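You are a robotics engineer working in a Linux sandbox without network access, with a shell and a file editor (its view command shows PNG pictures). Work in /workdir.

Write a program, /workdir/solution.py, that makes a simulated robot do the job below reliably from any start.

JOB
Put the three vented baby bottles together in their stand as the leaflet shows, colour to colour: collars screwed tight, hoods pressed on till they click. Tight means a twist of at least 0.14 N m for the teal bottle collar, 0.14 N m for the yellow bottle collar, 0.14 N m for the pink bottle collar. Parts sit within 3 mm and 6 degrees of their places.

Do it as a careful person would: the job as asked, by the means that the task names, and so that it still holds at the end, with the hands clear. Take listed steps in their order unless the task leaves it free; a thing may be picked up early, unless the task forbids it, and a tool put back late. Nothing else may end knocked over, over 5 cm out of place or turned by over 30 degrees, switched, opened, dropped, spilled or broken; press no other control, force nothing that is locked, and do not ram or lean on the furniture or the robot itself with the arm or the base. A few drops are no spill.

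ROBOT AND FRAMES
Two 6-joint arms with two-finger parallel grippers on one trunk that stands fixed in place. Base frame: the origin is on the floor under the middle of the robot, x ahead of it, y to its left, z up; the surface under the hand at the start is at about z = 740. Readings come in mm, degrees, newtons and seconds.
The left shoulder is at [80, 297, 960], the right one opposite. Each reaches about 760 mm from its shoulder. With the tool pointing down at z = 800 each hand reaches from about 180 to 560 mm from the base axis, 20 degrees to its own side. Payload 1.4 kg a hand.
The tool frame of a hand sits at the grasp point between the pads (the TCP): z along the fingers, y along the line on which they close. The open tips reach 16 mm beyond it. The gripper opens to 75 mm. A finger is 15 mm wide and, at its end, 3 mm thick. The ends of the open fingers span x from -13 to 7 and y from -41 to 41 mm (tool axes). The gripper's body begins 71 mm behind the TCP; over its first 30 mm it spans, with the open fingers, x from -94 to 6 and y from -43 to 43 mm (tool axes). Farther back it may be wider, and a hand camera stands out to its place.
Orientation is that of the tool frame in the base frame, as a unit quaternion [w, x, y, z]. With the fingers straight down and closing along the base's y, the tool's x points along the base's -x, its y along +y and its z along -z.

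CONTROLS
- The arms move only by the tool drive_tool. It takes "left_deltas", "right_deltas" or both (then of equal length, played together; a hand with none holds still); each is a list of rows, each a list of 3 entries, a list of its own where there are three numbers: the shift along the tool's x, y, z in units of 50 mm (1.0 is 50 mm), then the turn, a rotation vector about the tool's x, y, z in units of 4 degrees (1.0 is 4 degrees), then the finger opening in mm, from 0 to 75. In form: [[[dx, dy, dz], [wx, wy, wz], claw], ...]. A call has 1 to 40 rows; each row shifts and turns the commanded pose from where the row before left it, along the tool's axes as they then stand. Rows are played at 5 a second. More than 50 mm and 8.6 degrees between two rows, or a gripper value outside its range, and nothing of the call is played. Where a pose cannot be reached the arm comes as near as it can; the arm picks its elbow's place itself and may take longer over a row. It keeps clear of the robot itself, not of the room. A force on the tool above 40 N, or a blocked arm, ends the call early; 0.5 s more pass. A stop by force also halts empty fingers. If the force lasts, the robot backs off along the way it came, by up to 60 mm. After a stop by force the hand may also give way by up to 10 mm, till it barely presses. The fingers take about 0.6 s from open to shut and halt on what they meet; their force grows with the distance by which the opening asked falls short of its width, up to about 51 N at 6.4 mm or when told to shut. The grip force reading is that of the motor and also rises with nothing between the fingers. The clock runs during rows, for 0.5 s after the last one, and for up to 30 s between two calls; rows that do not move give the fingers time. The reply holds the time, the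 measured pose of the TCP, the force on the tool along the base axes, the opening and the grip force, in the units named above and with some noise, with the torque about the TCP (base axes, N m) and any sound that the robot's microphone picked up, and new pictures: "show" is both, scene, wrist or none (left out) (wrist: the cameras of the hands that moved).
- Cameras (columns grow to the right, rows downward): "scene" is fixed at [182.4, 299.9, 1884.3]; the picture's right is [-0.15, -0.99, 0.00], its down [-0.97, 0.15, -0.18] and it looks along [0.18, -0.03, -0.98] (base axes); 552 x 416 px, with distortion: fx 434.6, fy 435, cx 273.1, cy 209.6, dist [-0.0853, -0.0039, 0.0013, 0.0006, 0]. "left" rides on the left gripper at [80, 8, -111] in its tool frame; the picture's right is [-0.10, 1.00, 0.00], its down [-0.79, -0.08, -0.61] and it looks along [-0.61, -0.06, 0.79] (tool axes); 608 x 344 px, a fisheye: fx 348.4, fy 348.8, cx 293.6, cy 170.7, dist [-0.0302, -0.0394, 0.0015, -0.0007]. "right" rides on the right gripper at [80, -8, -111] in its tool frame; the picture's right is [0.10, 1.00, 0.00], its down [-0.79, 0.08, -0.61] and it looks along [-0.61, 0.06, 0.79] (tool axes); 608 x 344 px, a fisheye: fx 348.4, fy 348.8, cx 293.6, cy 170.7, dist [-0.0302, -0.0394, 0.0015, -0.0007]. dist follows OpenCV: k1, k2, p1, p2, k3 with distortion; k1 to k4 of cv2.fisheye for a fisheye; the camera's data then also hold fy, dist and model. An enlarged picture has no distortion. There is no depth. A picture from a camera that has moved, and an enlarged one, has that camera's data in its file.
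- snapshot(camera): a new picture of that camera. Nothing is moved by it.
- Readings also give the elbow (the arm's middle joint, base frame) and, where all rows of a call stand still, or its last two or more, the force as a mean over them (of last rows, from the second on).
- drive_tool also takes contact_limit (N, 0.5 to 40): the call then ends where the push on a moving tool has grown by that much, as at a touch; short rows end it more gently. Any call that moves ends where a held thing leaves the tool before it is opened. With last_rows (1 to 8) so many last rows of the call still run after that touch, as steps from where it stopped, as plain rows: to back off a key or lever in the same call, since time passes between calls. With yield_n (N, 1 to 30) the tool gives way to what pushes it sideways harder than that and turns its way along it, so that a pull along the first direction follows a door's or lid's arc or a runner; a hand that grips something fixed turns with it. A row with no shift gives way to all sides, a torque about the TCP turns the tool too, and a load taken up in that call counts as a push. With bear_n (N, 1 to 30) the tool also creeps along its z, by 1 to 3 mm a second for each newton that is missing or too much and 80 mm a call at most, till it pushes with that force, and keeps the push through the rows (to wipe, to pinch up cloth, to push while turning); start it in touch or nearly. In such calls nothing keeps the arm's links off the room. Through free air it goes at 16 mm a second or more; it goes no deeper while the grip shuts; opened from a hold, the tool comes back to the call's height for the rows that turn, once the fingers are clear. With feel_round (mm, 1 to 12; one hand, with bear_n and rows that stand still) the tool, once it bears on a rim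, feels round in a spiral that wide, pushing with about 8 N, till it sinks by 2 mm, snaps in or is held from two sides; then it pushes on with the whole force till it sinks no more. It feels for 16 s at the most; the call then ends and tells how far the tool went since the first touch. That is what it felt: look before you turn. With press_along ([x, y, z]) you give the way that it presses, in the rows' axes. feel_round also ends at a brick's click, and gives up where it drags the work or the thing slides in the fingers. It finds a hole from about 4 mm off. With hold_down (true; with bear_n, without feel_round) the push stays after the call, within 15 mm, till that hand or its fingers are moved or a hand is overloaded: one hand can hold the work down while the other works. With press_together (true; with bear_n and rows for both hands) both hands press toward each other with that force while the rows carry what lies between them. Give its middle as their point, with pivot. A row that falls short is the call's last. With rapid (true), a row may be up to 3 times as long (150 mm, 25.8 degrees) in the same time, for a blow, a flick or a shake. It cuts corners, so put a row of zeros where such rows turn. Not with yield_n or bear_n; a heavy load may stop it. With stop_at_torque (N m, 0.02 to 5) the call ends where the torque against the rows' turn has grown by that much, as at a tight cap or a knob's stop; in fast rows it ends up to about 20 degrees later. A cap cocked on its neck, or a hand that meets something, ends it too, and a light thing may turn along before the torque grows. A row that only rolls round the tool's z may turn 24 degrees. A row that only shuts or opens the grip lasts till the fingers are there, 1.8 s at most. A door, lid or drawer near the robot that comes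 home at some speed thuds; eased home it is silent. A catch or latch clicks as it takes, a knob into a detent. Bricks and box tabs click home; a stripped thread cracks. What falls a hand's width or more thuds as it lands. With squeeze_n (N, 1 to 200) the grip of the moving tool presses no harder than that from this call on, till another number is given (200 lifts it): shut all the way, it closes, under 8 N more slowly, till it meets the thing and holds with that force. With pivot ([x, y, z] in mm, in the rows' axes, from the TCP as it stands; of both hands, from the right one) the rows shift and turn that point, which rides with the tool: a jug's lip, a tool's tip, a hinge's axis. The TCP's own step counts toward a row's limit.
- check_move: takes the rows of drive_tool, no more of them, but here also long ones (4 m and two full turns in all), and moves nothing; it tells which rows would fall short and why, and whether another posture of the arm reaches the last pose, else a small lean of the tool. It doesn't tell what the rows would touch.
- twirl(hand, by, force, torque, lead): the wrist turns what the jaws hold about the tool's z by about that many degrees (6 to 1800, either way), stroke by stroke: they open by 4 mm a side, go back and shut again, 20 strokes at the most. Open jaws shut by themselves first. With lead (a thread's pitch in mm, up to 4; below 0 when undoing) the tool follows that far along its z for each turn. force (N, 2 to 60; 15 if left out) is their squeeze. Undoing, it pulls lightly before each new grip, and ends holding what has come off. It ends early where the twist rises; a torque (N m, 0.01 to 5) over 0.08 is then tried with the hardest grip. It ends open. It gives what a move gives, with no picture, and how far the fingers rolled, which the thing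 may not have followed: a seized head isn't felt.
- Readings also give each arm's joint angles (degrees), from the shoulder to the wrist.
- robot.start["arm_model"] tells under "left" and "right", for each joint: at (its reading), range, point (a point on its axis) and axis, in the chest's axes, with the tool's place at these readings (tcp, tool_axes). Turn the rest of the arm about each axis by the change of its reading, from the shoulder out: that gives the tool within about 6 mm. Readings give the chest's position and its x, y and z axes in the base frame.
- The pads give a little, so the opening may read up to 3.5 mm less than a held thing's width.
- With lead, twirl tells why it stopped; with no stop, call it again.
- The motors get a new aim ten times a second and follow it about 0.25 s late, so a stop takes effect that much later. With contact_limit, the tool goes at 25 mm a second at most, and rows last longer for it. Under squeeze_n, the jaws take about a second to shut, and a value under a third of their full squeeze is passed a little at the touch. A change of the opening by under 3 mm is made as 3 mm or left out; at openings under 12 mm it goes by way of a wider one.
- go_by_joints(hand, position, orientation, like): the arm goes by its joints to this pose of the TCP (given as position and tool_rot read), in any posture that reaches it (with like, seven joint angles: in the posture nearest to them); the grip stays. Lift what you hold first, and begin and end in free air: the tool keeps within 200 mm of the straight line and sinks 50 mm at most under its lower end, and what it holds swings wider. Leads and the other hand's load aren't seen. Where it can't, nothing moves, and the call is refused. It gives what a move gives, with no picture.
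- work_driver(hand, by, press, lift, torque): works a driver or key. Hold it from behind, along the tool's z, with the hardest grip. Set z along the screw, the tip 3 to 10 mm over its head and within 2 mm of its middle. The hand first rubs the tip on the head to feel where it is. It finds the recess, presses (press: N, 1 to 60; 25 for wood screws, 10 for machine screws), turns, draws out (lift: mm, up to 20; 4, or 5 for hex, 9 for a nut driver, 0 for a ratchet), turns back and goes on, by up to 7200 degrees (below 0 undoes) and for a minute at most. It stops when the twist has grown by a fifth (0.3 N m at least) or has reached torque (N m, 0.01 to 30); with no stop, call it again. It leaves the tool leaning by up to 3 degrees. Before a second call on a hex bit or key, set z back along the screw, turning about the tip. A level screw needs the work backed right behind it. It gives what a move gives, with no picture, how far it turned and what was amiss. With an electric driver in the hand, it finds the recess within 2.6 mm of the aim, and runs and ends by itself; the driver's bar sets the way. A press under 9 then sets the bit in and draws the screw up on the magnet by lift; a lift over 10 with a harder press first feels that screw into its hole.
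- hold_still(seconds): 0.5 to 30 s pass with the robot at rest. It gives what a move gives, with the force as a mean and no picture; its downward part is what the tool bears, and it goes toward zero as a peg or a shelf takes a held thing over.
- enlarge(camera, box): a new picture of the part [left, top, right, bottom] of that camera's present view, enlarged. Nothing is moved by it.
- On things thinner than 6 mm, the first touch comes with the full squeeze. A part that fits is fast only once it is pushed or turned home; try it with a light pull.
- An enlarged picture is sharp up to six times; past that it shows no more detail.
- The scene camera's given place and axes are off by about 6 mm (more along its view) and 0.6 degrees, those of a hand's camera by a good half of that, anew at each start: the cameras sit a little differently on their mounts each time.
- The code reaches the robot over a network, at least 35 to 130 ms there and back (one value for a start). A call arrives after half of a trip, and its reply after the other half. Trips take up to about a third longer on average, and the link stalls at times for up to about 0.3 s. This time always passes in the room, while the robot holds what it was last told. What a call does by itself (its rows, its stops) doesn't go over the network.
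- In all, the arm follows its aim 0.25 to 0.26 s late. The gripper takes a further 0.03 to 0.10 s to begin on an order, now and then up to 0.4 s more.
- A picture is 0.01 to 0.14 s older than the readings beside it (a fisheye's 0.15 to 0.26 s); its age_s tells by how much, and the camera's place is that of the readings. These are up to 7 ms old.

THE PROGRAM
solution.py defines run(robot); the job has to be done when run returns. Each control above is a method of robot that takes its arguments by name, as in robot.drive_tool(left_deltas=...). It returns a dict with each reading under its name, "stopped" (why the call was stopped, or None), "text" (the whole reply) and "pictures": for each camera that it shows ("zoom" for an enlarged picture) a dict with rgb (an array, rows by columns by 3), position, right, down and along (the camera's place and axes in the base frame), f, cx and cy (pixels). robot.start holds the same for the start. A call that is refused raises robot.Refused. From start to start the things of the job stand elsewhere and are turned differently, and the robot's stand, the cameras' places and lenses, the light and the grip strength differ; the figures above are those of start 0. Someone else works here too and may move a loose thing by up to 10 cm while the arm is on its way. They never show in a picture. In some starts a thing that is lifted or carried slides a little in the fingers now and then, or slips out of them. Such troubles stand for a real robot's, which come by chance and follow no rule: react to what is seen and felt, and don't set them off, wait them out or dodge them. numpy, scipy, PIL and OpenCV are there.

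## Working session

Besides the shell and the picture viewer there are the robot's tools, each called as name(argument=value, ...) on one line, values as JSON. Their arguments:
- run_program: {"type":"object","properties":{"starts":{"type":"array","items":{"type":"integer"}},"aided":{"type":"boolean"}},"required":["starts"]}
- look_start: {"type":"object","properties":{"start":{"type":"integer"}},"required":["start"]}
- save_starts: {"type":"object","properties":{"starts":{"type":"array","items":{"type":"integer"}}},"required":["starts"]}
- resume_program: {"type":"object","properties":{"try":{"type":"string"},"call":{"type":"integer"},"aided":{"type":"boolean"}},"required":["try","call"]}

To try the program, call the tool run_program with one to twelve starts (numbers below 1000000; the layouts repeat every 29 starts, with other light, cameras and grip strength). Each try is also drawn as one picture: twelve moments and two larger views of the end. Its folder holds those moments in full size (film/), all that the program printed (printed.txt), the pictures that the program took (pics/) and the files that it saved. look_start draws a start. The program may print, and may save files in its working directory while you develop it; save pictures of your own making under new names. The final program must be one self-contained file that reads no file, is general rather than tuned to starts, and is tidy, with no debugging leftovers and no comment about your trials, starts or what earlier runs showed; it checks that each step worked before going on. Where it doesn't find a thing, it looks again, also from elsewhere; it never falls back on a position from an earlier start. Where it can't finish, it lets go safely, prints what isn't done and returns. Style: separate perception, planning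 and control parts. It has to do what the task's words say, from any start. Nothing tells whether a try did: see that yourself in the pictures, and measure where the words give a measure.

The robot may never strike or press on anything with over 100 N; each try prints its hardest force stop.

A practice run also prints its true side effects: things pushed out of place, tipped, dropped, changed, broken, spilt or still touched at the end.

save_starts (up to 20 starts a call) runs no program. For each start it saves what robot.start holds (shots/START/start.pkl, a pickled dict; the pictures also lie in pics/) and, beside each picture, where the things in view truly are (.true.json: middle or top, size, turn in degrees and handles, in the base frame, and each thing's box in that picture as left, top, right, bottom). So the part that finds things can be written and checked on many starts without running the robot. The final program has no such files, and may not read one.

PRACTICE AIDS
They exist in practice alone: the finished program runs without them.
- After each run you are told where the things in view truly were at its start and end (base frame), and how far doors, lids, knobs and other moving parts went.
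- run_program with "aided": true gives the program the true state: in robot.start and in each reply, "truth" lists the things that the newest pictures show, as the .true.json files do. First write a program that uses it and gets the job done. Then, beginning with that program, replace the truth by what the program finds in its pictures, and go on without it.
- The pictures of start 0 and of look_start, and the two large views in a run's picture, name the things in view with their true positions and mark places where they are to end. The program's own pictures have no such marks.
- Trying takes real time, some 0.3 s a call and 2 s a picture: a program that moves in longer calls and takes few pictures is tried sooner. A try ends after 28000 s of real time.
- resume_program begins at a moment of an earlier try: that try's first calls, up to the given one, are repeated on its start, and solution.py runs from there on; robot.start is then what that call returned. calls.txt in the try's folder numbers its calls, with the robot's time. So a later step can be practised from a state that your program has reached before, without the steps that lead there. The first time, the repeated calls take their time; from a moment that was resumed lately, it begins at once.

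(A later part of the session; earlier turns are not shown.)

```bash
cd /workdir && ls -la . src exp tmp | head -150
```

```text
.:
total 96
drwxr-xr-x 11 agent agent  4096 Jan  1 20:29 .
drwxr-xr-x 22 root  root   4096 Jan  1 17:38 ..
drwxr-xr-x  2 agent agent  4096 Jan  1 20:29 __pycache__
drwxr-xr-x  2 agent agent  4096 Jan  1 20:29 exp
-rwxr-xr-x  1 agent agent   136 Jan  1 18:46 mk.sh
-rw-r--r--  1 agent agent   775 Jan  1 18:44 mont.py
drwxr-xr-x  2 agent agent  4096 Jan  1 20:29 old
drwxr-xr-x  2 agent agent  4096 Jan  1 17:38 pics
drwxr-xr-x 24 agent agent  4096 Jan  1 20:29 runs
drwxr-xr-x 22 agent agent  4096 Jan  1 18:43 shots
-rw-r--r--  1 agent agent 32944 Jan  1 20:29 solution.py
drwxr-xr-x  2 agent agent  4096 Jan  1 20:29 src
drwxr-xr-x  3 agent agent  4096 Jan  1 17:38 start0
drwxr-xr-x  2 agent agent  4096 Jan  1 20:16 tmp
-rw-r--r--  1 agent agent   758 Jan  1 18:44 tr.py

exp:
total 72
drwxr-xr-x  2 agent agent 4096 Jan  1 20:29 .
drwxr-xr-x 11 agent agent 4096 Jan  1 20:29 ..
-rw-r--r--  1 agent agent 3949 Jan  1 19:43 asm.py
-rw-r--r--  1 agent agent 3402 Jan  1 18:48 base.py
-rw-r--r--  1 agent agent 2119 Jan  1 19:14 dev.py
-rw-r--r--  1 agent agent 1139 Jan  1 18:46 e1.py
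-rw-r--r--  1 agent agent 2346 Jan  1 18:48 e2.py
-rw-r--r--  1 agent agent 1613 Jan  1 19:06 e3.py
-rw-r--r--  1 agent agent 1302 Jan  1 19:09 e4.py
-rw-r--r--  1 agent agent 1635 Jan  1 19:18 e5.py
-rw-r--r--  1 agent agent 1503 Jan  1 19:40 e6.py
-rw-r--r--  1 agent agent 1602 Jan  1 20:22 e7.py
-rw-r--r--  1 agent agent  487 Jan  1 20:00 e8.py
-rw-r--r--  1 agent agent 1068 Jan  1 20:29 e9.py
-rw-r--r--  1 agent agent 1023 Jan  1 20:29 paths.py
-rw-r--r--  1 agent agent 1588 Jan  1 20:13 scr.py
-rw-r--r--  1 agent agent 7905 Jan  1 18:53 vis.py

src:
total 48
drwxr-xr-x  2 agent agent  4096 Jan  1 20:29 .
drwxr-xr-x 11 agent agent  4096 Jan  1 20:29 ..
-rw-r--r--  1 agent agent  7480 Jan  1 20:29 a_geometry.py
-rw-r--r--  1 agent agent 15490 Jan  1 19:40 b_vision.py
-rw-r--r--  1 agent agent  5732 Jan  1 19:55 d_control.py
-rw-r--r--  1 agent agent  5764 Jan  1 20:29 e_control.py

tmp:
total 107456
drwxr-xr-x  2 agent agent     4096 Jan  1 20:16 .
drwxr-xr-x 11 agent agent     4096 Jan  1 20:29 ..
-rw-r--r--  1 agent agent     3567 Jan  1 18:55 ba.py
-rw-r--r--  1 agent agent 52062121 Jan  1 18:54 cal0p.pkl
-rw-r--r--  1 agent agent 52062121 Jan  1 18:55 cal0q.pkl
-rw-r--r--  1 agent agent      629 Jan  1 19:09 err0.pkl
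-rw-r--r--  1 agent agent     3028 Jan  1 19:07 fing.py
-rw-r--r--  1 agent agent      839 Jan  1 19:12 fr.py
-rw-r--r--  1 agent agent     1126 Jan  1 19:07 grip.py
-rw-r--r--  1 agent agent      429 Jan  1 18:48 k.py
-rw-r--r--  1 agent agent     2322 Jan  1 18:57 kin.py
-rw-r--r--  1 agent agent     1367 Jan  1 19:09 kin2.py
-rw-r--r--  1 agent agent  4450455 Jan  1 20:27 m.png
-rw-r--r--  1 agent agent  1390004 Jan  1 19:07 m2.png
-rw-r--r--  1 agent agent     2644 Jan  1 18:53 pose0.py
-rw-r--r--  1 agent agent      513 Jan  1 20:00 reg.py
-rw-r--r--  1 agent agent     1612 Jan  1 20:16 reg2.py
-rw-r--r--  1 agent agent     1016 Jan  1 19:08 stiff.py
-rw-r--r--  1 agent agent      716 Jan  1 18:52 v.py
```

```bash
cd /workdir && cat src/a_geometry.py src/b_vision.py
```

```text
import copy
import itertools

import cv2
import numpy as np
from scipy.spatial.transform import Rotation

# ======================================================================================
# Geometry: rotations and the arms' kinematics. Lengths are in mm, angles in radians.
# ======================================================================================

TABLE = 740.0
UP = np.array([0.0, 0.0, 1.0])
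DEG = np.pi / 180
SIDES = {"left": -1, "right": 1}
POINTING_DOWN = np.diag([-1.0, 1.0, -1.0])
UPPER_ARM = 264.0
FOREARM = np.array([245.0, 0.0, 60.0])
WRIST_LINK = 74.0
WRIST_TO_TCP = np.array([44.0, 0.0, 166.3])
PINCH = np.array([1.5, 0.0, 11.0])
JOINT_LOW = np.array([-110, -70, 27, -83, -80, -112]) * DEG
JOINT_HIGH = np.array([110, 110, 165, 84, 80, 112]) * DEG


def rot_x(a):
    c, s = np.cos(a), np.sin(a)
    return np.array([[1, 0, 0], [0, c, -s], [0, s, c]])


def rot_y(a):
    c, s = np.cos(a), np.sin(a)
    return np.array([[c, 0, s], [0, 1, 0], [-s, 0, c]])


def rot_z(a):
    c, s = np.cos(a), np.sin(a)
    return np.array([[c, -s, 0], [s, c, 0], [0, 0, 1]])


def turn(vector):
    """The rotation matrix of a rotation vector."""
    return cv2.Rodrigues(np.array(vector, float))[0]


def turn_of(matrix):
    """The rotation vector of a rotation matrix."""
    return Rotation.from_matrix(matrix).as_rotvec()


def unit(v):
    return v / (np.linalg.norm(v, axis=-1, keepdims=True) + 1e-12)


def swing(a, b):
    """The shortest rotation that takes direction a to direction b."""
    axis = np.cross(a, b)
    return turn(unit(axis) * np.arctan2(np.linalg.norm(axis), np.dot(a, b)))


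def angle_between(a, b):
    return np.arctan2(np.linalg.norm(np.cross(a, b)), np.dot(a, b))


def heading(azimuth):
    return np.array([np.cos(azimuth), np.sin(azimuth), 0.0])


def flat_distance(a, b):
    return float(np.hypot(a[0] - b[0], a[1] - b[1]))


def tool_axes(azimuth, lean):
    """The tool with its jaws closing level and its fingers leaning from plumb toward the azimuth."""
    return rot_z(azimuth) @ rot_y(-lean) @ POINTING_DOWN


def arm_base(side):
    return np.array([60.0, -300.0 * SIDES[side], 960.0])


def skeleton(side, q):
    """Shoulder, elbow, pitch joint, wrist point, TCP and tool axes of the ideal arm."""
    plane = rot_z(q[0])
    shoulder = arm_base(side) + plane[:, 0] * 20
    elbow = shoulder + plane @ rot_y(q[1])[:, 2] * UPPER_ARM
    pitch_joint = elbow + plane @ rot_y(q[1] + q[2] - np.pi / 2) @ FOREARM
    link = plane @ rot_y(q[1] + q[2] + q[3] - np.pi)
    wrist = pitch_joint - link[:, 2] * WRIST_LINK
    axes = link @ rot_x(-q[4]) @ rot_z(-q[5]) @ POINTING_DOWN
    return shoulder, elbow, pitch_joint, wrist, wrist + axes @ WRIST_TO_TCP, axes


def forward(side, q):
    return skeleton(side, q)[4:]


def inverse(side, tcp, axes):
    """Joint angles of the ideal arm with its elbow up, or None beyond its reach."""
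    wrist = tcp - axes @ WRIST_TO_TCP - arm_base(side)
    azimuth = np.arctan2(wrist[1], wrist[0])
    plane = rot_z(azimuth)
    hand = plane.T @ axes @ POINTING_DOWN
    pitch = np.arctan2(hand[0, 2], hand[2, 2])
    sway = np.arcsin(np.clip(hand[1, 2], -1, 1))
    rolled = rot_x(sway) @ rot_y(-pitch) @ hand
    joint = plane.T @ wrist + rot_y(pitch)[:, 2] * WRIST_LINK - [20, 0, 0]
    span = np.hypot(joint[0], joint[2])
    cosine = (UPPER_ARM ** 2 + span ** 2 - FOREARM @ FOREARM) / (2 * UPPER_ARM * span)
    if abs(cosine) > 1:
        return None
    shoulder = np.arctan2(joint[0], joint[2]) - np.arccos(cosine)
    forearm = joint - rot_y(shoulder)[:, 2] * UPPER_ARM
    elbow = np.arctan2(-forearm[2], forearm[0]) + np.arctan2(FOREARM[2], FOREARM[0]) + np.pi / 2 - shoulder
    return np.array([azimuth, shoulder, elbow, pitch + np.pi - shoulder - elbow, sway,
                     -np.arctan2(rolled[1, 0], rolled[0, 0])])


def jacobian(side, q, point=None):
    """How a point riding with the tool (rows 0-2) and the tool's turn (rows 3-5) follow the joints."""
    shoulder, elbow, pitch_joint, wrist, tcp, axes = skeleton(side, q)
    across = rot_z(q[0])[:, 1]
    sway_axis = -(rot_z(q[0]) @ rot_y(q[1] + q[2] + q[3] - np.pi))[:, 0]
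    joint_axes = np.array([UP, across, across, across, sway_axis, axes[:, 2]])
    pivots = np.array([arm_base(side), shoulder, elbow, pitch_joint, wrist, wrist])
    return np.vstack([np.cross(joint_axes, (tcp if point is None else point) - pivots).T, joint_axes.T])


def weight_torques(side, q):
    """Roughly the torque (N m) with which the arm's own weight loads each joint."""
    shoulder, elbow, pitch_joint, wrist, _, axes = skeleton(side, q)
    masses = np.array([1.5, 1.0, 0.45, 1.1])
    centres = np.array([(shoulder + elbow) / 2, (elbow + pitch_joint) / 2, wrist, wrist + 70 * axes[:, 2]])
    out, across = rot_z(q[0])[:, 0], rot_z(q[0])[:, 1]
    torques = np.zeros(6)
    for k, pivot in enumerate((shoulder, elbow, pitch_joint)):
        torques[k + 1] = masses[k:] @ ((centres[k:] - pivot) @ out)
    torques[4] = masses[3] * ((centres[3] - wrist) @ across) * np.cos(q[1] + q[2] + q[3] - np.pi)
    return torques * 9.81e-3


class ArmModel:
    """Where an arm and its camera truly are for given motor readings.

    The errors: 6 joint offsets, 4 flexes under weight, 6 plays, the base's shift (3) and tilt (2),
    and the camera mount's shift (3) and turn (3).
    """

    OFFSET, FLEX, PLAY = slice(0, 6), slice(6, 10), slice(10, 16)
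    SHIFT, TILT, MOUNT = slice(16, 19), slice(19, 21), slice(21, 27)
    EXPECTED = np.r_[np.zeros(6), np.array([0, 0, 0.25, 1.4]) * DEG,
                     np.array([0.11, 0.08, 0.02, 0.04, 0.18, 0.07]) * DEG, 0, 0, 0, 0, -0.4 * DEG, np.zeros(6)]
    SPREAD = np.r_[np.array([1.5, 1.5, 1.5, 3, 3, 3, 0.06, 0.1, 0.4, 0.8]) * DEG, np.full(6, 0.06 * DEG),
                   12, 12, 5, 0.7 * DEG, 0.7 * DEG, 4, 3, 4, np.full(3, 0.4 * DEG)]

    def __init__(self, side, errors=None):
        self.side = side
        self.errors = self.EXPECTED.copy() if errors is None else errors
        s = SIDES[side]
        u, _, v = np.linalg.svd(np.array([[0.098 * s, 0.995, 0], [-0.787, 0.078 * s, -0.612],
                                          [-0.609, 0.06 * s, 0.791]]).T)
        self.nominal_mount = np.array([80.5, -8.0 * s, -111.0]), u @ v

    def bend(self, q, slack):
        e = self.errors
        return e[self.OFFSET] + np.r_[0, e[self.FLEX], 0] * weight_torques(self.side, q) - e[self.PLAY] * slack

    def mount(self):
        e = self.errors[self.MOUNT]
        return self.nominal_mount[0] + e[:3], turn(e[3:]) @ self.nominal_mount[1]

    def tool(self, q, slack=0):
        tcp, axes = forward(self.side, q + self.bend(q, slack))
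        base, tilt = arm_base(self.side), turn(np.r_[self.errors[self.TILT], 0])
        return base + self.errors[self.SHIFT] + tilt @ (tcp - base), tilt @ axes

    def camera(self, q, slack=0):
        (tcp, axes), (place, view) = self.tool(q, slack), self.mount()
        return tcp + axes @ place, axes @ view

    def joints(self, tcp, axes, slack=0):
        """The readings at which the tool truly has this pose, or None where it cannot."""
        base, tilt = arm_base(self.side), turn(np.r_[self.errors[self.TILT], 0])
        q = inverse(self.side, base + tilt.T @ (tcp - base - self.errors[self.SHIFT]), tilt.T @ axes)
        if q is None:
            return None
        q = q - self.bend(q - self.errors[self.OFFSET], slack)
        return q if (q > JOINT_LOW).all() and (q < JOINT_HIGH).all() else None


# ======================================================================================
# Perception, part 1: pictures, the shapes of the parts, and fitting the one to the other.
# ======================================================================================

class View:
    """A picture and the pose of the camera that took it."""

    def __init__(self, picture):
        self.rgb = picture["rgb"]
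        self.size = np.array(self.rgb.shape[1::-1])
        self.focal = np.array([picture["f"], picture.get("fy", picture["f"])])
        self.centre = np.array([picture["cx"], picture["cy"]])
        self.lens, self.distortion = picture.get("model"), picture.get("dist")
        self.eye = np.array(picture["position"], float)
        u, _, v = np.linalg.svd(np.array([picture["right"], picture["down"], picture["along"]]).T)
        self.axes = u @ v
        self.lab = cv2.cvtColor(self.rgb.astype(np.float32) / 255, cv2.COLOR_RGB2Lab)
        self.hidden = np.zeros(self.rgb.shape[:2], np.float32)
        self._slopes = None

    def project(self, points):
        return self.project_own((np.asarray(points, float) - self.eye) @ self.axes)

    def project_own(self, points):
        """Pixels of points given in the camera's own axes."""
        xy = points[..., :2] / np.maximum(points[..., 2:], 1e-3)
        r2, k = (xy ** 2).sum(-1, keepdims=True), self.distortion
        if self.lens == "fisheye":
            r = np.sqrt(r2) + 1e-9
            t = np.minimum(np.arctan(r), 1.25)
            xy = xy / r * t * (1 + t ** 2 * (k[0] + t ** 2 * (k[1] + t ** 2 * (k[2] + t ** 2 * k[3]))))
        elif self.lens == "radial":
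            r2, x, y = np.minimum(r2, 1.5), xy[..., :1], xy[..., 1:]
            xy = xy * (1 + r2 * (k[0] + r2 * (k[1] + r2 * k[4]))) + np.concatenate(
                [2 * k[2] * x * y + k[3] * (r2 + 2 * x * x), k[2] * (r2 + 2 * y * y) + 2 * k[3] * x * y], -1)
        return xy * self.focal + self.centre

    def shows(self, pixels, margin=0):
        return ((pixels >= margin) & (pixels <= self.size - 1 - margin)).all(-1)

    def clear(self, pixels, margin=0):
        """Whether these pixels are in the picture and not covered by the robot."""
        return self.shows(pixels, margin) & (sample(self.hidden, pixels) < 0.1)

    def pixel_size(self, point):
        return np.linalg.norm(point - self.eye) / self.focal[0]

    def pull(self, points, normals):
        """How far each point's pixel moves along its normal for 1 mm along the three axes."""
        moved = self.project(points[:, None] + 0.01 * np.eye(3)) - self.project(points)[:, None]
        return np.einsum("nij,nj->ni", moved, normals) / 0.01

    def slopes(self):
        if self._slopes is None:
            smooth = cv2.GaussianBlur(self.lab, (0, 0), 1.2)
            self._slopes = cv2.Sobel(smooth, cv2.CV_32F, 1, 0) / 8, cv2.Sobel(smooth, cv2.CV_32F, 0, 1) / 8
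        return self._slopes

    def hide(self, corners, margin):
        """Marks the convex body with these corners as covering the picture."""
        between = np.linspace(0, 1, 5)[:, None, None, None]
        points = (corners[:, None] * between + corners[None] * (1 - between)).reshape(-1, 3)
        points = points[(points - self.eye) @ self.axes[:, 2] > 10]
        if len(points):
            hull = cv2.convexHull(np.clip(self.project(points), -3000, 3000).astype(np.int32))
            cv2.fillConvexPoly(self.hidden, hull, 1.0)
            cv2.polylines(self.hidden, [hull], True, 1.0, 2 * margin + 1)


def sample(image, pixels):
    """The image's values at pixels of any array shape."""
    flat = np.asarray(pixels, np.float32).reshape(-1, 2)
    padded = np.zeros((len(flat) // 1024 + 1, 1024, 2), np.float32)
    padded.reshape(-1, 2)[:len(flat)] = flat
    values = cv2.remap(image, padded, None, cv2.INTER_LINEAR, borderMode=cv2.BORDER_REPLICATE)
    return values.reshape((-1,) + image.shape[2:])[:len(flat)].reshape(pixels.shape[:-1] + image.shape[2:])


INNER, SMOOTH, CREASE = -1, 0, 1


class Shape:
    """A solid of revolution. Its profile runs (radius, height, kind of corner) out, up and in again."""

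    def __init__(self, profile):
        profile = np.array(profile, float)
        self.corners, self.kinds = profile[:, :2], profile[:, 2]
        self.radius, self.height = self.corners.max(0)
        self.sides = np.roll(self.corners, -1, 0) - self.corners
        self.normals = unit(self.sides[:, ::-1] * [1, -1])
        section = np.zeros((int(self.height * 4) + 12, int(self.radius * 4) + 12), np.uint8)
        cv2.fillPoly(section, [np.round((self.corners * 4 + [0, 4]) * 16).astype(np.int32)], 1, shift=4)
        self.section = cv2.erode(section, np.ones((3, 3), np.uint8), borderType=cv2.BORDER_REPLICATE) > 0

    def contains(self, points):
        column = (np.hypot(points[..., 0], points[..., 1]) * 4 + 0.5).astype(int)
        row = (points[..., 2] * 4 + 4.5).astype(int)
        return self.section[np.clip(row, 0, len(self.section) - 1), np.minimum(column, self.section.shape[1] - 1)]

    def edges(self, eye, spacing):
        """Points, tangents and normals of the edges that face the eye, and which of them are outline."""
        away, bearing = np.hypot(eye[0], eye[1]) + 1e-9, np.arctan2(eye[1], eye[0])
        rows = []
        for i, (r, h) in enumerate(self.corners):
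            if self.kinds[i] == INNER:
                continue
            count = max(8, int(2 * np.pi * r / spacing))
            angles = (np.arange(count) + 0.5) * 2 * np.pi / count
            below, above = (n[0] * (away * np.cos(angles) - r) + n[1] * (eye[2] - h) > 0
                            for n in (self.normals[i - 1], self.normals[i]))
            keep = (below ^ above) | (below & above & (self.kinds[i] == CREASE))
            normal = unit(self.normals[i - 1] + self.normals[i])
            rows += [(r, h, a, *normal, 0, 1, 0, outline) for a, outline in zip(angles[keep], (below ^ above)[keep])]
            normal, side = self.normals[i], self.sides[i]
            if self.kinds[(i + 1) % len(self.kinds)] != INNER and normal[0] > 0.05:
                cosine = (normal[0] * r - normal[1] * (eye[2] - h)) / (normal[0] * away)
                count = int(np.linalg.norm(side) / spacing + 0.7) if abs(cosine) < 1 else 0
                rows += [(*(self.corners[i] + side * (k + 0.5) / count), sign * np.arccos(cosine), *normal,
                          side[0], 0, side[1], 1) for k in range(count) for sign in (-1, 1)]
        r, h, angle, normal_out, normal_up, along_out, along_round, along_up, outline = np.array(rows).T[..., None]
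        out = np.hstack([np.cos(angle + bearing), np.sin(angle + bearing), 0 * angle])
        tangents = unit(along_out * out + along_round * np.cross(UP, out) + along_up * UP)
        return r * out + h * UP, tangents, normal_out * out + normal_up * UP, outline[:, 0] > 0


SHAPES = {
    "well": Shape([(0, 0, INNER), (31, 0, INNER), (31, 7, CREASE), (31, 31.2, CREASE), (30.2, 32, SMOOTH),
                   (28.2, 32, SMOOTH), (26.8, 30, CREASE), (26.8, 8, CREASE), (0, 8, INNER)]),
    "bottle": Shape([(0, 0, INNER), (23.1, 0, SMOOTH), (26, 2.8, SMOOTH), (26.05, 74, CREASE), (26.1, 79.5, CREASE),
                     (23.8, 87.1, SMOOTH), (19.4, 92.1, SMOOTH), (19.8, 96.2, SMOOTH), (20, 105, SMOOTH),
                     (19.4, 108, CREASE), (17, 108, CREASE), (17, 92, INNER), (24, 80, INNER), (24, 3, INNER),
                     (0, 3, INNER)]),
    "vent": Shape([(0, 0, INNER), (3.9, 0, SMOOTH), (4, 67, CREASE), (14.6, 67, SMOOTH), (16.4, 69, SMOOTH),
                   (16.4, 72, CREASE), (19, 72, SMOOTH), (19, 74, CREASE), (13, 74, SMOOTH), (13, 76.5, CREASE),
                   (12, 77.5, SMOOTH), (7, 77.5, SMOOTH), (7, 85.9, CREASE), (6, 87, SMOOTH), (0, 87, INNER)]),
    "teat": Shape([(0, 0, INNER), (19.1, 0, SMOOTH), (19.1, 2, CREASE), (15.2, 2, CREASE), (15.4, 12, SMOOTH),
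                   (13.7, 19.1, SMOOTH), (8, 25.2, SMOOTH), (5, 29.9, SMOOTH), (5.7, 35.7, SMOOTH),
                   (4.6, 38.4, SMOOTH), (3.5, 39.8, SMOOTH), (0, 40, INNER)]),
    "collar": Shape([(21, 0, INNER), (24.6, 0, SMOOTH), (24.6, 13.8, CREASE), (22.6, 13.8, SMOOTH),
                     (22.6, 18.8, CREASE), (21.3, 20, SMOOTH), (16, 20.1, CREASE), (16, 17, INNER), (21, 17, INNER)]),
    "hood": Shape([(0, 0, INNER), (25.2, 0, SMOOTH), (25.1, 21.7, SMOOTH), (23.5, 32, SMOOTH), (18.5, 40.3, SMOOTH),
                   (11.1, 44.4, SMOOTH), (0, 45, INNER)]),
}


class Body:
    """A part with its place: the middle of its foot and the direction of its axis."""

    def __init__(self, kind, colour, foot, axis=UP):
        self.kind, self.colour, self.shape = kind, colour, SHAPES[kind]
        self.foot, self.axis = np.array(foot, float), np.array(axis, float)

    def __repr__(self):
        return f"{self.colour} {self.kind}" if self.colour else self.kind

    def at(self, height):
        return self.foot + self.axis * height

    def middle(self):
        return self.at(self.shape.height / 2)

    def axes(self):
        return swing(UP, self.axis)

    def moved(self, foot, axis=None):
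        return Body(self.kind, self.colour, foot, self.axis if axis is None else axis)

    def screens(self, points, eye):
        """Which of the points this body hides from the eye."""
        rays, to_middle = unit(eye - points), self.middle() - points
        bound = np.hypot(self.shape.radius, self.shape.height / 2)
        nearest = (to_middle * rays).sum(1)
        crossing = ((to_middle ** 2).sum(1) - nearest ** 2 < bound ** 2) & (nearest > -bound)
        if crossing.any():
            steps, axes = nearest[crossing, None] + np.arange(-bound, bound), self.axes()
            trail = ((points[crossing] - self.foot) @ axes)[:, None] + steps[..., None] * (rays[crossing] @ axes)[:, None]
            crossing[crossing] = (self.shape.contains(trail) & (steps > 0.5)).any(1)
        return crossing


class Edges:
    """Points on edges in space, with their pixels and their directions in a view."""

    def __init__(self, view, points, tangents, outward, outline):
        self.points, self.outline = points, outline
        self.pixels = view.project(points)
        self.along = unit(view.project(points + 0.1 * tangents) - self.pixels)
        across = self.along[:, ::-1] * [1, -1]
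        flipped = ((view.project(points + 0.1 * outward) - self.pixels) * across).sum(1) < 0
        self.across = np.where(flipped[:, None], -across, across)

    @staticmethod
    def of(view, body, others=(), spacing=4.0):
        """The edges of a body that a view can show, some pixels apart."""
        axes = body.axes()
        points, tangents, outward, outline = body.shape.edges((view.eye - body.foot) @ axes,
                                                              spacing * view.pixel_size(body.middle()))
        points, tangents, outward = body.foot + points @ axes.T, tangents @ axes.T, outward @ axes.T
        seen = view.clear(view.project(points), 3) & ((points - view.eye) @ view.axes[:, 2] > 20)
        for screen in (body, *others):
            seen[seen] = ~screen.screens(points[seen] + 0.3 * outward[seen], view.eye)
        return Edges(view, points[seen], tangents[seen], outward[seen], outline[seen])

    def __len__(self):
        return len(self.points)

    def match(self, view, reach):
        """For each point, how far off the picture's edge lies (pixels) and how plain that edge is (0 to 1)."""
        steps = np.arange(-reach - 1.5, reach + 1.51, 0.5)
        lines = self.pixels[:, None] + steps[:, None] * self.across[:, None]
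        colours = sum(sample(view.lab, lines + k * self.along[:, None]) for k in (-1, 0, 1)) / 3
        slope, steps = np.linalg.norm(colours[:, 4:] - colours[:, :-4], axis=2), steps[2:-2]
        peaks = (slope[:, 1:-1] >= slope[:, :-2]) & (slope[:, 1:-1] > slope[:, 2:])
        merit = peaks * np.sqrt(slope[:, 1:-1]) * np.exp(-0.5 * (steps[1:-1] / reach) ** 2)
        best, each = merit.argmax(1) + 1, np.arange(len(self))
        before, peak, after = slope[each, best - 1], slope[each, best], slope[each, best + 1]
        offsets = steps[best] + 0.25 * (before - after) / np.minimum(before - 2 * peak + after, -1e-6)
        return np.clip(offsets, -reach, reach), np.clip((peak - 2.5) / 8, 0, 1) * (merit.max(1) > 0)

    def evidence(self, view, pixels):
        """The mean strength (0 to 1) of the picture's edges across these edges, were they at these pixels."""
        slope_x, slope_y = (sample(s, pixels) for s in view.slopes())
        across = np.linalg.norm(slope_x * self.across[:, :1] + slope_y * self.across[:, 1:], axis=-1)
        along = np.linalg.norm(slope_x * self.along[:, :1] + slope_y * self.along[:, 1:], axis=-1)
        weights = np.where(self.outline, 1.0, 0.5)
        return (np.clip(across - along, 0, 4) * view.clear(pixels)) @ weights / (4 * weights.sum())


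def robust_step(design, offsets, weights, scale, prior, prior_pull):
    """One outlier-proof least-squares step; returns it and the information that the data gave."""
    step = np.zeros(design.shape[1])
    for _ in range(4):
        trusted = weights / (1 + ((offsets - design @ step) / scale) ** 2)
        information = design.T @ (design * trusted[:, None])
        step = np.linalg.solve(information + prior, design.T @ (trusted * offsets) + prior @ prior_pull)
    return step, information


class Fit:
    """A body fitted to a view. quality is the share of its outline that the picture bears out."""

    def __init__(self, view, guess, others=(), spread=(3, 3, 3), sway=0.0, reaches=(5, 3, 2, 1.5)):
        self.body, self.quality, self.count = guess.moved(guess.foot), 0.0, 0
        prior = np.diag(1 / np.r_[spread, max(sway, 1e-5), max(sway, 1e-5), max(sway, 1e-5)] ** 2)
        total = np.zeros(6)
        for reach in reaches:
            edges = Edges.of(view, self.body, others)
            if edges.outline.sum() < 8:
                return
            offsets, weights = edges.match(view, reach)
            pull, middle = view.pull(edges.points, edges.across), self.body.middle()
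            design = np.hstack([pull, np.cross(edges.points - middle, pull)])
            step, self.information = robust_step(design, offsets, weights * np.where(edges.outline, 1, 0.4),
                                                 reach / 3, prior, -total)
            total += step
            axis = turn(step[3:]) @ self.body.axis
            self.body = guess.moved(middle + step[:3] - axis * guess.shape.height / 2, axis)
        agrees = (np.abs(offsets - design @ step) < 0.8) * np.minimum(2 * weights, 1)
        self.count, self.quality = int(edges.outline.sum()), float(agrees[edges.outline].mean())


FINGER_OUTLINE = np.array([(7, 23.8, -50.9), (6.8, 16.6, -32.7), (6.9, 10.1, -17.7), (6.6, 7.5, -10.4),
                           (6.7, 2.9, 15.3), (7, 1.8, 15.9), (6, 0, 16.1), (-4.3, 0, 15.9), (-17.6, 0, 1),
                           (-37.4, 1.4, -20.7)])
FINGER_PIECES = [np.array(corners, float) for corners in (
    [(7, 0, 16), (7, 2.8, 16), (-4.3, 0, 16), (7, 7.5, -10), (-27, 0, -10), (7, 0, -10)],
    [(7, 7.5, -10), (-27, 0, -10), (7, 0, -10), (7, 27, -56), (7, 0, -56), (-66, 0, -50)],
    [(8, 28, -54), (8, -50, -62), (-92, -50, -62), (-92, 28, -54), (8, 28, -90), (8, -50, -90)])]


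def hide_fingers(view, tcp, axes, gap):
    for side in (-1, 1):
        for piece in FINGER_PIECES:
            view.hide(tcp + ((piece + [0, gap / 2, 0]) * [1, side, 1]) @ axes.T, 3)
```

```bash
cd /workdir && cat src/e_control.py exp/dev.py exp/paths.py exp/e9.py mk.sh
```

```text
# ======================================================================================
# Control, part 1: two soft arms with friction in their joints.
# ======================================================================================

class Setback(Exception):
    """A step did not work out; the job looks again and retries it."""


class Rig:
    """The link to the robot: keeps both arms' readings up to date and notes what is heard."""

    def __init__(self, robot):
        self.robot, self.heard = robot, ""
        self.arms = {side: Arm(self, side, robot.start) for side in SIDES}

    def drive(self, **arguments):
        reply = self.robot.drive_tool(**arguments)
        self.heard += " ".join(line for line in reply["text"].splitlines() if line.startswith("heard"))
        for arm in self.arms.values():
            arm.read(reply)
        if reply["stopped"]:
            for arm in self.arms.values():
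                arm.aim = forward(arm.side, arm.q)
            raise Setback(reply["stopped"])


class Arm:
    """Drives one arm in joint space. Each joint's aim leads the joint by what its friction takes."""

    STIFFNESS = np.array([80.0, 80.0, 80.0, 10.0, 10.0, 10.0])
    FRICTION = np.array([0.3, 0.45, 1.1, 1.15, 0.8, 0.85]) * DEG
    FRICTION_BY_LOAD = np.array([0, 0.13, 0, 0.15, 0, 0]) * DEG
    SAG = np.array([0, -0.2, 0, -0.1, 0, 0]) * DEG
    LAG = np.array([0, 0, 0, 0.09, 0.09, 0.09])
    LEAST_STEP = np.array([0.03, 0.03, 0.03, 0.06, 0.08, 0.15]) * DEG
    PLAY = 0.12 * DEG

    def __init__(self, rig, side, readings):
        self.rig, self.side, self.model = rig, side, ArmModel(side)
        self.read(readings)
        self.aim, self.claw = forward(side, self.q), self.gap
        self.slack, self.bias, self.more_friction = np.zeros(6), np.zeros(6), np.zeros(6)
        self.held = None

    def read(self, reply):
        side, s = self.side, SIDES[self.side]
        j = reply[side + "_joint angles"]
        q = np.array([s * j[0], j[1], j[3], j[4], s * (j[5] - 90), s * j[6]]) * DEG
        shifts = jacobian(side, q)[:3]
        missing = np.array(reply[side + "_position"]) - forward(side, q)[0]
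        self.q = q + shifts.T @ np.linalg.solve(shifts @ shifts.T + np.eye(3) * (0.2 / (0.03 * DEG)) ** 2, missing)
        self.gap = reply[side + "_finger_gap"]
        self.force = np.array(reply[side + "_wrist_force"])
        self.moment = np.array(reply[side + "_moment"])

    def pose(self):
        return self.model.tool(self.q, self.slack)

    def play(self, aims, **options):
        """Sends joint aims as rows of tool steps, one aim to a row unless the step is too long."""
        rows, poses = [], []
        tcp, axes = self.aim
        for q in aims:
            goal, goal_axes = forward(self.side, q)
            shift, spin = goal - tcp, turn_of(axes.T @ goal_axes)
            parts = int(max(np.linalg.norm(shift) / 49, np.linalg.norm(spin) / (8.5 * DEG))) + 1
            for _ in range(parts):
                rows.append([(axes.T @ shift / parts / 50).tolist(), (spin / parts / (4 * DEG)).tolist(), self.claw])
                tcp, axes = tcp + shift / parts, axes @ turn(spin / parts)
                poses.append((tcp, axes))
        for first in range(0, len(rows), 40):
            self.aim = poses[first:first + 40][-1]
            self.rig.drive(**{self.side + "_deltas": rows[first:first + 40]}, **options)

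    def follow(self, path, pushes=None):
        """Takes the joints along a path; pushes are downward forces to exert at its points on top of that."""
        aims, ways, at, way = [], [], self.q, np.zeros(6)
        for k, q in enumerate(path):
            going = np.abs(q - at) > self.LEAST_STEP
            way, step = np.where(going, np.sign(q - at), way), np.where(going, q - at, 0)
            at, self.slack = at + step, np.clip(self.slack + step / self.PLAY, -1, 1)
            friction = self.FRICTION + self.FRICTION_BY_LOAD * np.abs(weight_torques(self.side, q)) + self.more_friction
            load = 0 if pushes is None else self.push_torques(q, pushes[k]) / self.STIFFNESS
            aims.append(at + self.SAG + self.bias + load)
            ways.append(way * friction)
        speeds = np.gradient(np.array([self.q, *path, path[-1]]), 0.2, axis=0)[1:-1]
        self.play([*(np.array(aims) + ways + speeds * self.LAG), aims[-1] + ways[-1], aims[-1] + ways[-1], aims[-1]])
        if pushes is None:
            short = np.clip(at - self.q, -0.6 * DEG, 0.6 * DEG) * np.abs(way)
            self.bias += 0.3 * short
            self.more_friction += 0.3 * short * way

    def push_torques(self, q, force):
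        tcp, axes = forward(self.side, q)
        return jacobian(self.side, q, tcp + axes @ PINCH)[2] * -force / 1000

    def settle(self, tcp, axes, tolerance=0.5, tries=3):
        """Corrects what friction left of a move, until the pinch point is over its place."""
        for _ in range(tries):
            now, now_axes = self.pose()
            off = tcp + axes @ PINCH - now - now_axes @ PINCH
            if np.hypot(off[0], off[1]) < tolerance and abs(off[2]) < 2 * tolerance:
                return
            rates = jacobian(self.side, self.q, now + now_axes @ PINCH) * np.repeat([1, 60], 3)[:, None]
            wanted = np.r_[off, 60 * turn_of(axes @ now_axes.T)]
            step = np.linalg.solve(rates.T @ rates + np.eye(6) * 40 ** 2, rates.T @ wanted)
            step = np.where(np.abs(step) > self.LEAST_STEP, step, 0)
            self.follow([self.q + step + (np.sign(step) - self.slack) * np.abs(np.sign(step))
                         * self.model.errors[ArmModel.PLAY]])

    def grip(self, opening, **options):
        self.claw = float(opening)
        self.play([inverse(self.side, *self.aim)] * 2, **options)

import pickle, time, re
np.set_printoptions(precision=2,suppress=True,linewidth=200)
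class Logged:
    def __init__(s,robot): s.r=robot; s.start=robot.start; s.Refused=robot.Refused; s.truth=robot.start.get('truth'); s.n=0; s.clock=0
    def __getattr__(s,name):
        f=getattr(s.r,name)
        def g(**kw):
            r=f(**kw); s.n+=1; s.last=r; s.clock=r.get('clock',s.clock)
            if 'truth' in r: s.truth=r['truth']
            extra=[l for l in r['text'].split('\n') if not re.match(r'(clock|left_|right_|chest|taken|left joints|right joints|[\d.]+ times)',l)]
            if extra or r['stopped']: print('   [%d %s]'%(s.n,name),r['stopped'],extra)
            return r
        return g
def show(A,tag=''):
    p,R=A.pose(); print(tag,'#%d'%A.robot.n,'p',p,'z',R[:,2]/DEG*[1,1,0],'lead',(A.aimed_joints()-A.q)/DEG,'F',A.force,'M',A.moment,'gap',A.gap,A.grip_force)
def save(name,obj): pickle.dump(obj,open(name,'wb'))
def overlay(view,bodies,name,scale=1.5):
    im=cv2.resize(view.rgb[...,::-1],None,fx=scale,fy=scale,interpolation=cv2.INTER_CUBIC).copy()
    for b in bodies:
        for u in Edges.of(view,b,[o for o in bodies if o is not b]).pixels: cv2.circle(im,tuple(np.round(((u+.5)*scale-.5)*16).astype(int)),11,(0,0,255),-1,cv2.LINE_AA,4)
    cv2.imwrite(name,im)
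def truth_bodies(tr):
    out=[]
    for t in tr:
        c=np.array(t['centre']); n=t['name']
        if n=='bottle stand':
            for k,col in zip((-1,0,1),('teal','yellow','pink')): out.append(Body('well',col,c-[0,0,16]+k*80*heading(t['yaw']*DEG)))
        else:
            kind='collar' if 'collar' in n else 'hood' if 'hood' in n else 'bottle' if 'bottle' in n else 'vent' if 'vent' in n else 'teat'
            out.append(Body(kind,n.split()[0] if kind not in('vent','teat') else None,c-[0,0,SHAPES[kind].height/2]))
    return out
def near(robot,p,r=45):
    print('   truth:',[(t['name'].split()[-1],t['centre'],'tilt',t['tilt'],'yaw',t['yaw'],t['foot_top_z'],{k:v for k,v in t.items() if k not in('name','centre','tilt','yaw','foot_top_z','size','box')}) for t in robot.truth if flat_distance(t['centre'],p)<r])
def line(arm, tcp, axes, step=10.0):
    start, start_axes = arm.pose()
    spin = turn_of(axes @ start_axes.T)
    count = int(max(np.linalg.norm(tcp - start) / step, np.linalg.norm(spin) / (6 * DEG))) + 1
    goal = arm.model.joints(tcp, axes, arm.slack)
    if goal is None: return None
    slack = np.clip(arm.slack+(goal - arm.q)/arm.PLAY,-1,1)
    path = [arm.model.joints(start + (tcp - start) * t, turn(spin * t) @ start_axes, slack) for t in np.r_[np.arange(1, count), count - 0.5, count - 0.2, count] / count]
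    return None if any(q is None for q in path) else path
def sweep(arm, goal):
    ends = [forward(arm.side, arm.q + (goal - arm.q) * t) for t in np.linspace(0, 1, 7)]
    length = sum(max(np.linalg.norm(a[0] - b[0]) / 34, np.linalg.norm(turn_of(a[1].T @ b[1])) / (6 * DEG)) for a, b in zip(ends, ends[1:]))
    count = int(length) + 2
    speed = np.minimum(np.minimum(np.arange(count) + 1, count - np.arange(count)), 3)
    return [arm.q + (goal - arm.q) * t for t in np.cumsum(speed) / speed.sum()]
def run(robot):
    robot=Logged(robot); rig=Rig(robot); A=rig.arms['left']; B=rig.arms['right']; B.follow(sweep(B,np.array([0,-25,130,60,0,0])*DEG)); rng=np.random.default_rng(1); out=[]
    for k in range(14):
        az=rng.uniform(-35,30)*DEG; r=rng.uniform(280,520); lean=max(15,(r-400)/4)*DEG; R=tool_axes(az+rng.uniform(-.4,.4),lean); p=arm_base('left')+heading(az)*r; p[2]=900
        A.follow(sweep(A,A.model.joints(p+[0,0,60],R))); es=[A.pose()[0]-p-[0,0,60]]
        A.follow(line(A,p+[0,0,6],R,8)); es.append(A.pose()[0]-p-[0,0,6])
        for t in range(3): A.settle(p+[0,0,6],R,tries=1); es.append(A.pose()[0]-p-[0,0,6])
        A.follow(line(A,p,R,3)); es.append(A.pose()[0]-p); A.grip(50+k%2*20); es.append(A.pose()[0]-p)
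        out.append([(np.hypot(*e[:2]),abs(e[2])) for e in es]); print(np.array(out[-1])[:,0],file=open('l.txt','a'))
    out=np.array(out); print('lateral rms',np.sqrt((out[...,0]**2).mean(0)),'max',out[...,0].max(0)); print('z rms',np.sqrt((out[...,1]**2).mean(0)),'max',out[...,1].max(0)); print(A.bias/DEG,A.more_friction/DEG)
#!/bin/bash
cat "$@" > /workdir/solution.py && python3 -m py_compile /workdir/solution.py && echo built $(wc -l < /workdir/solution.py)
```

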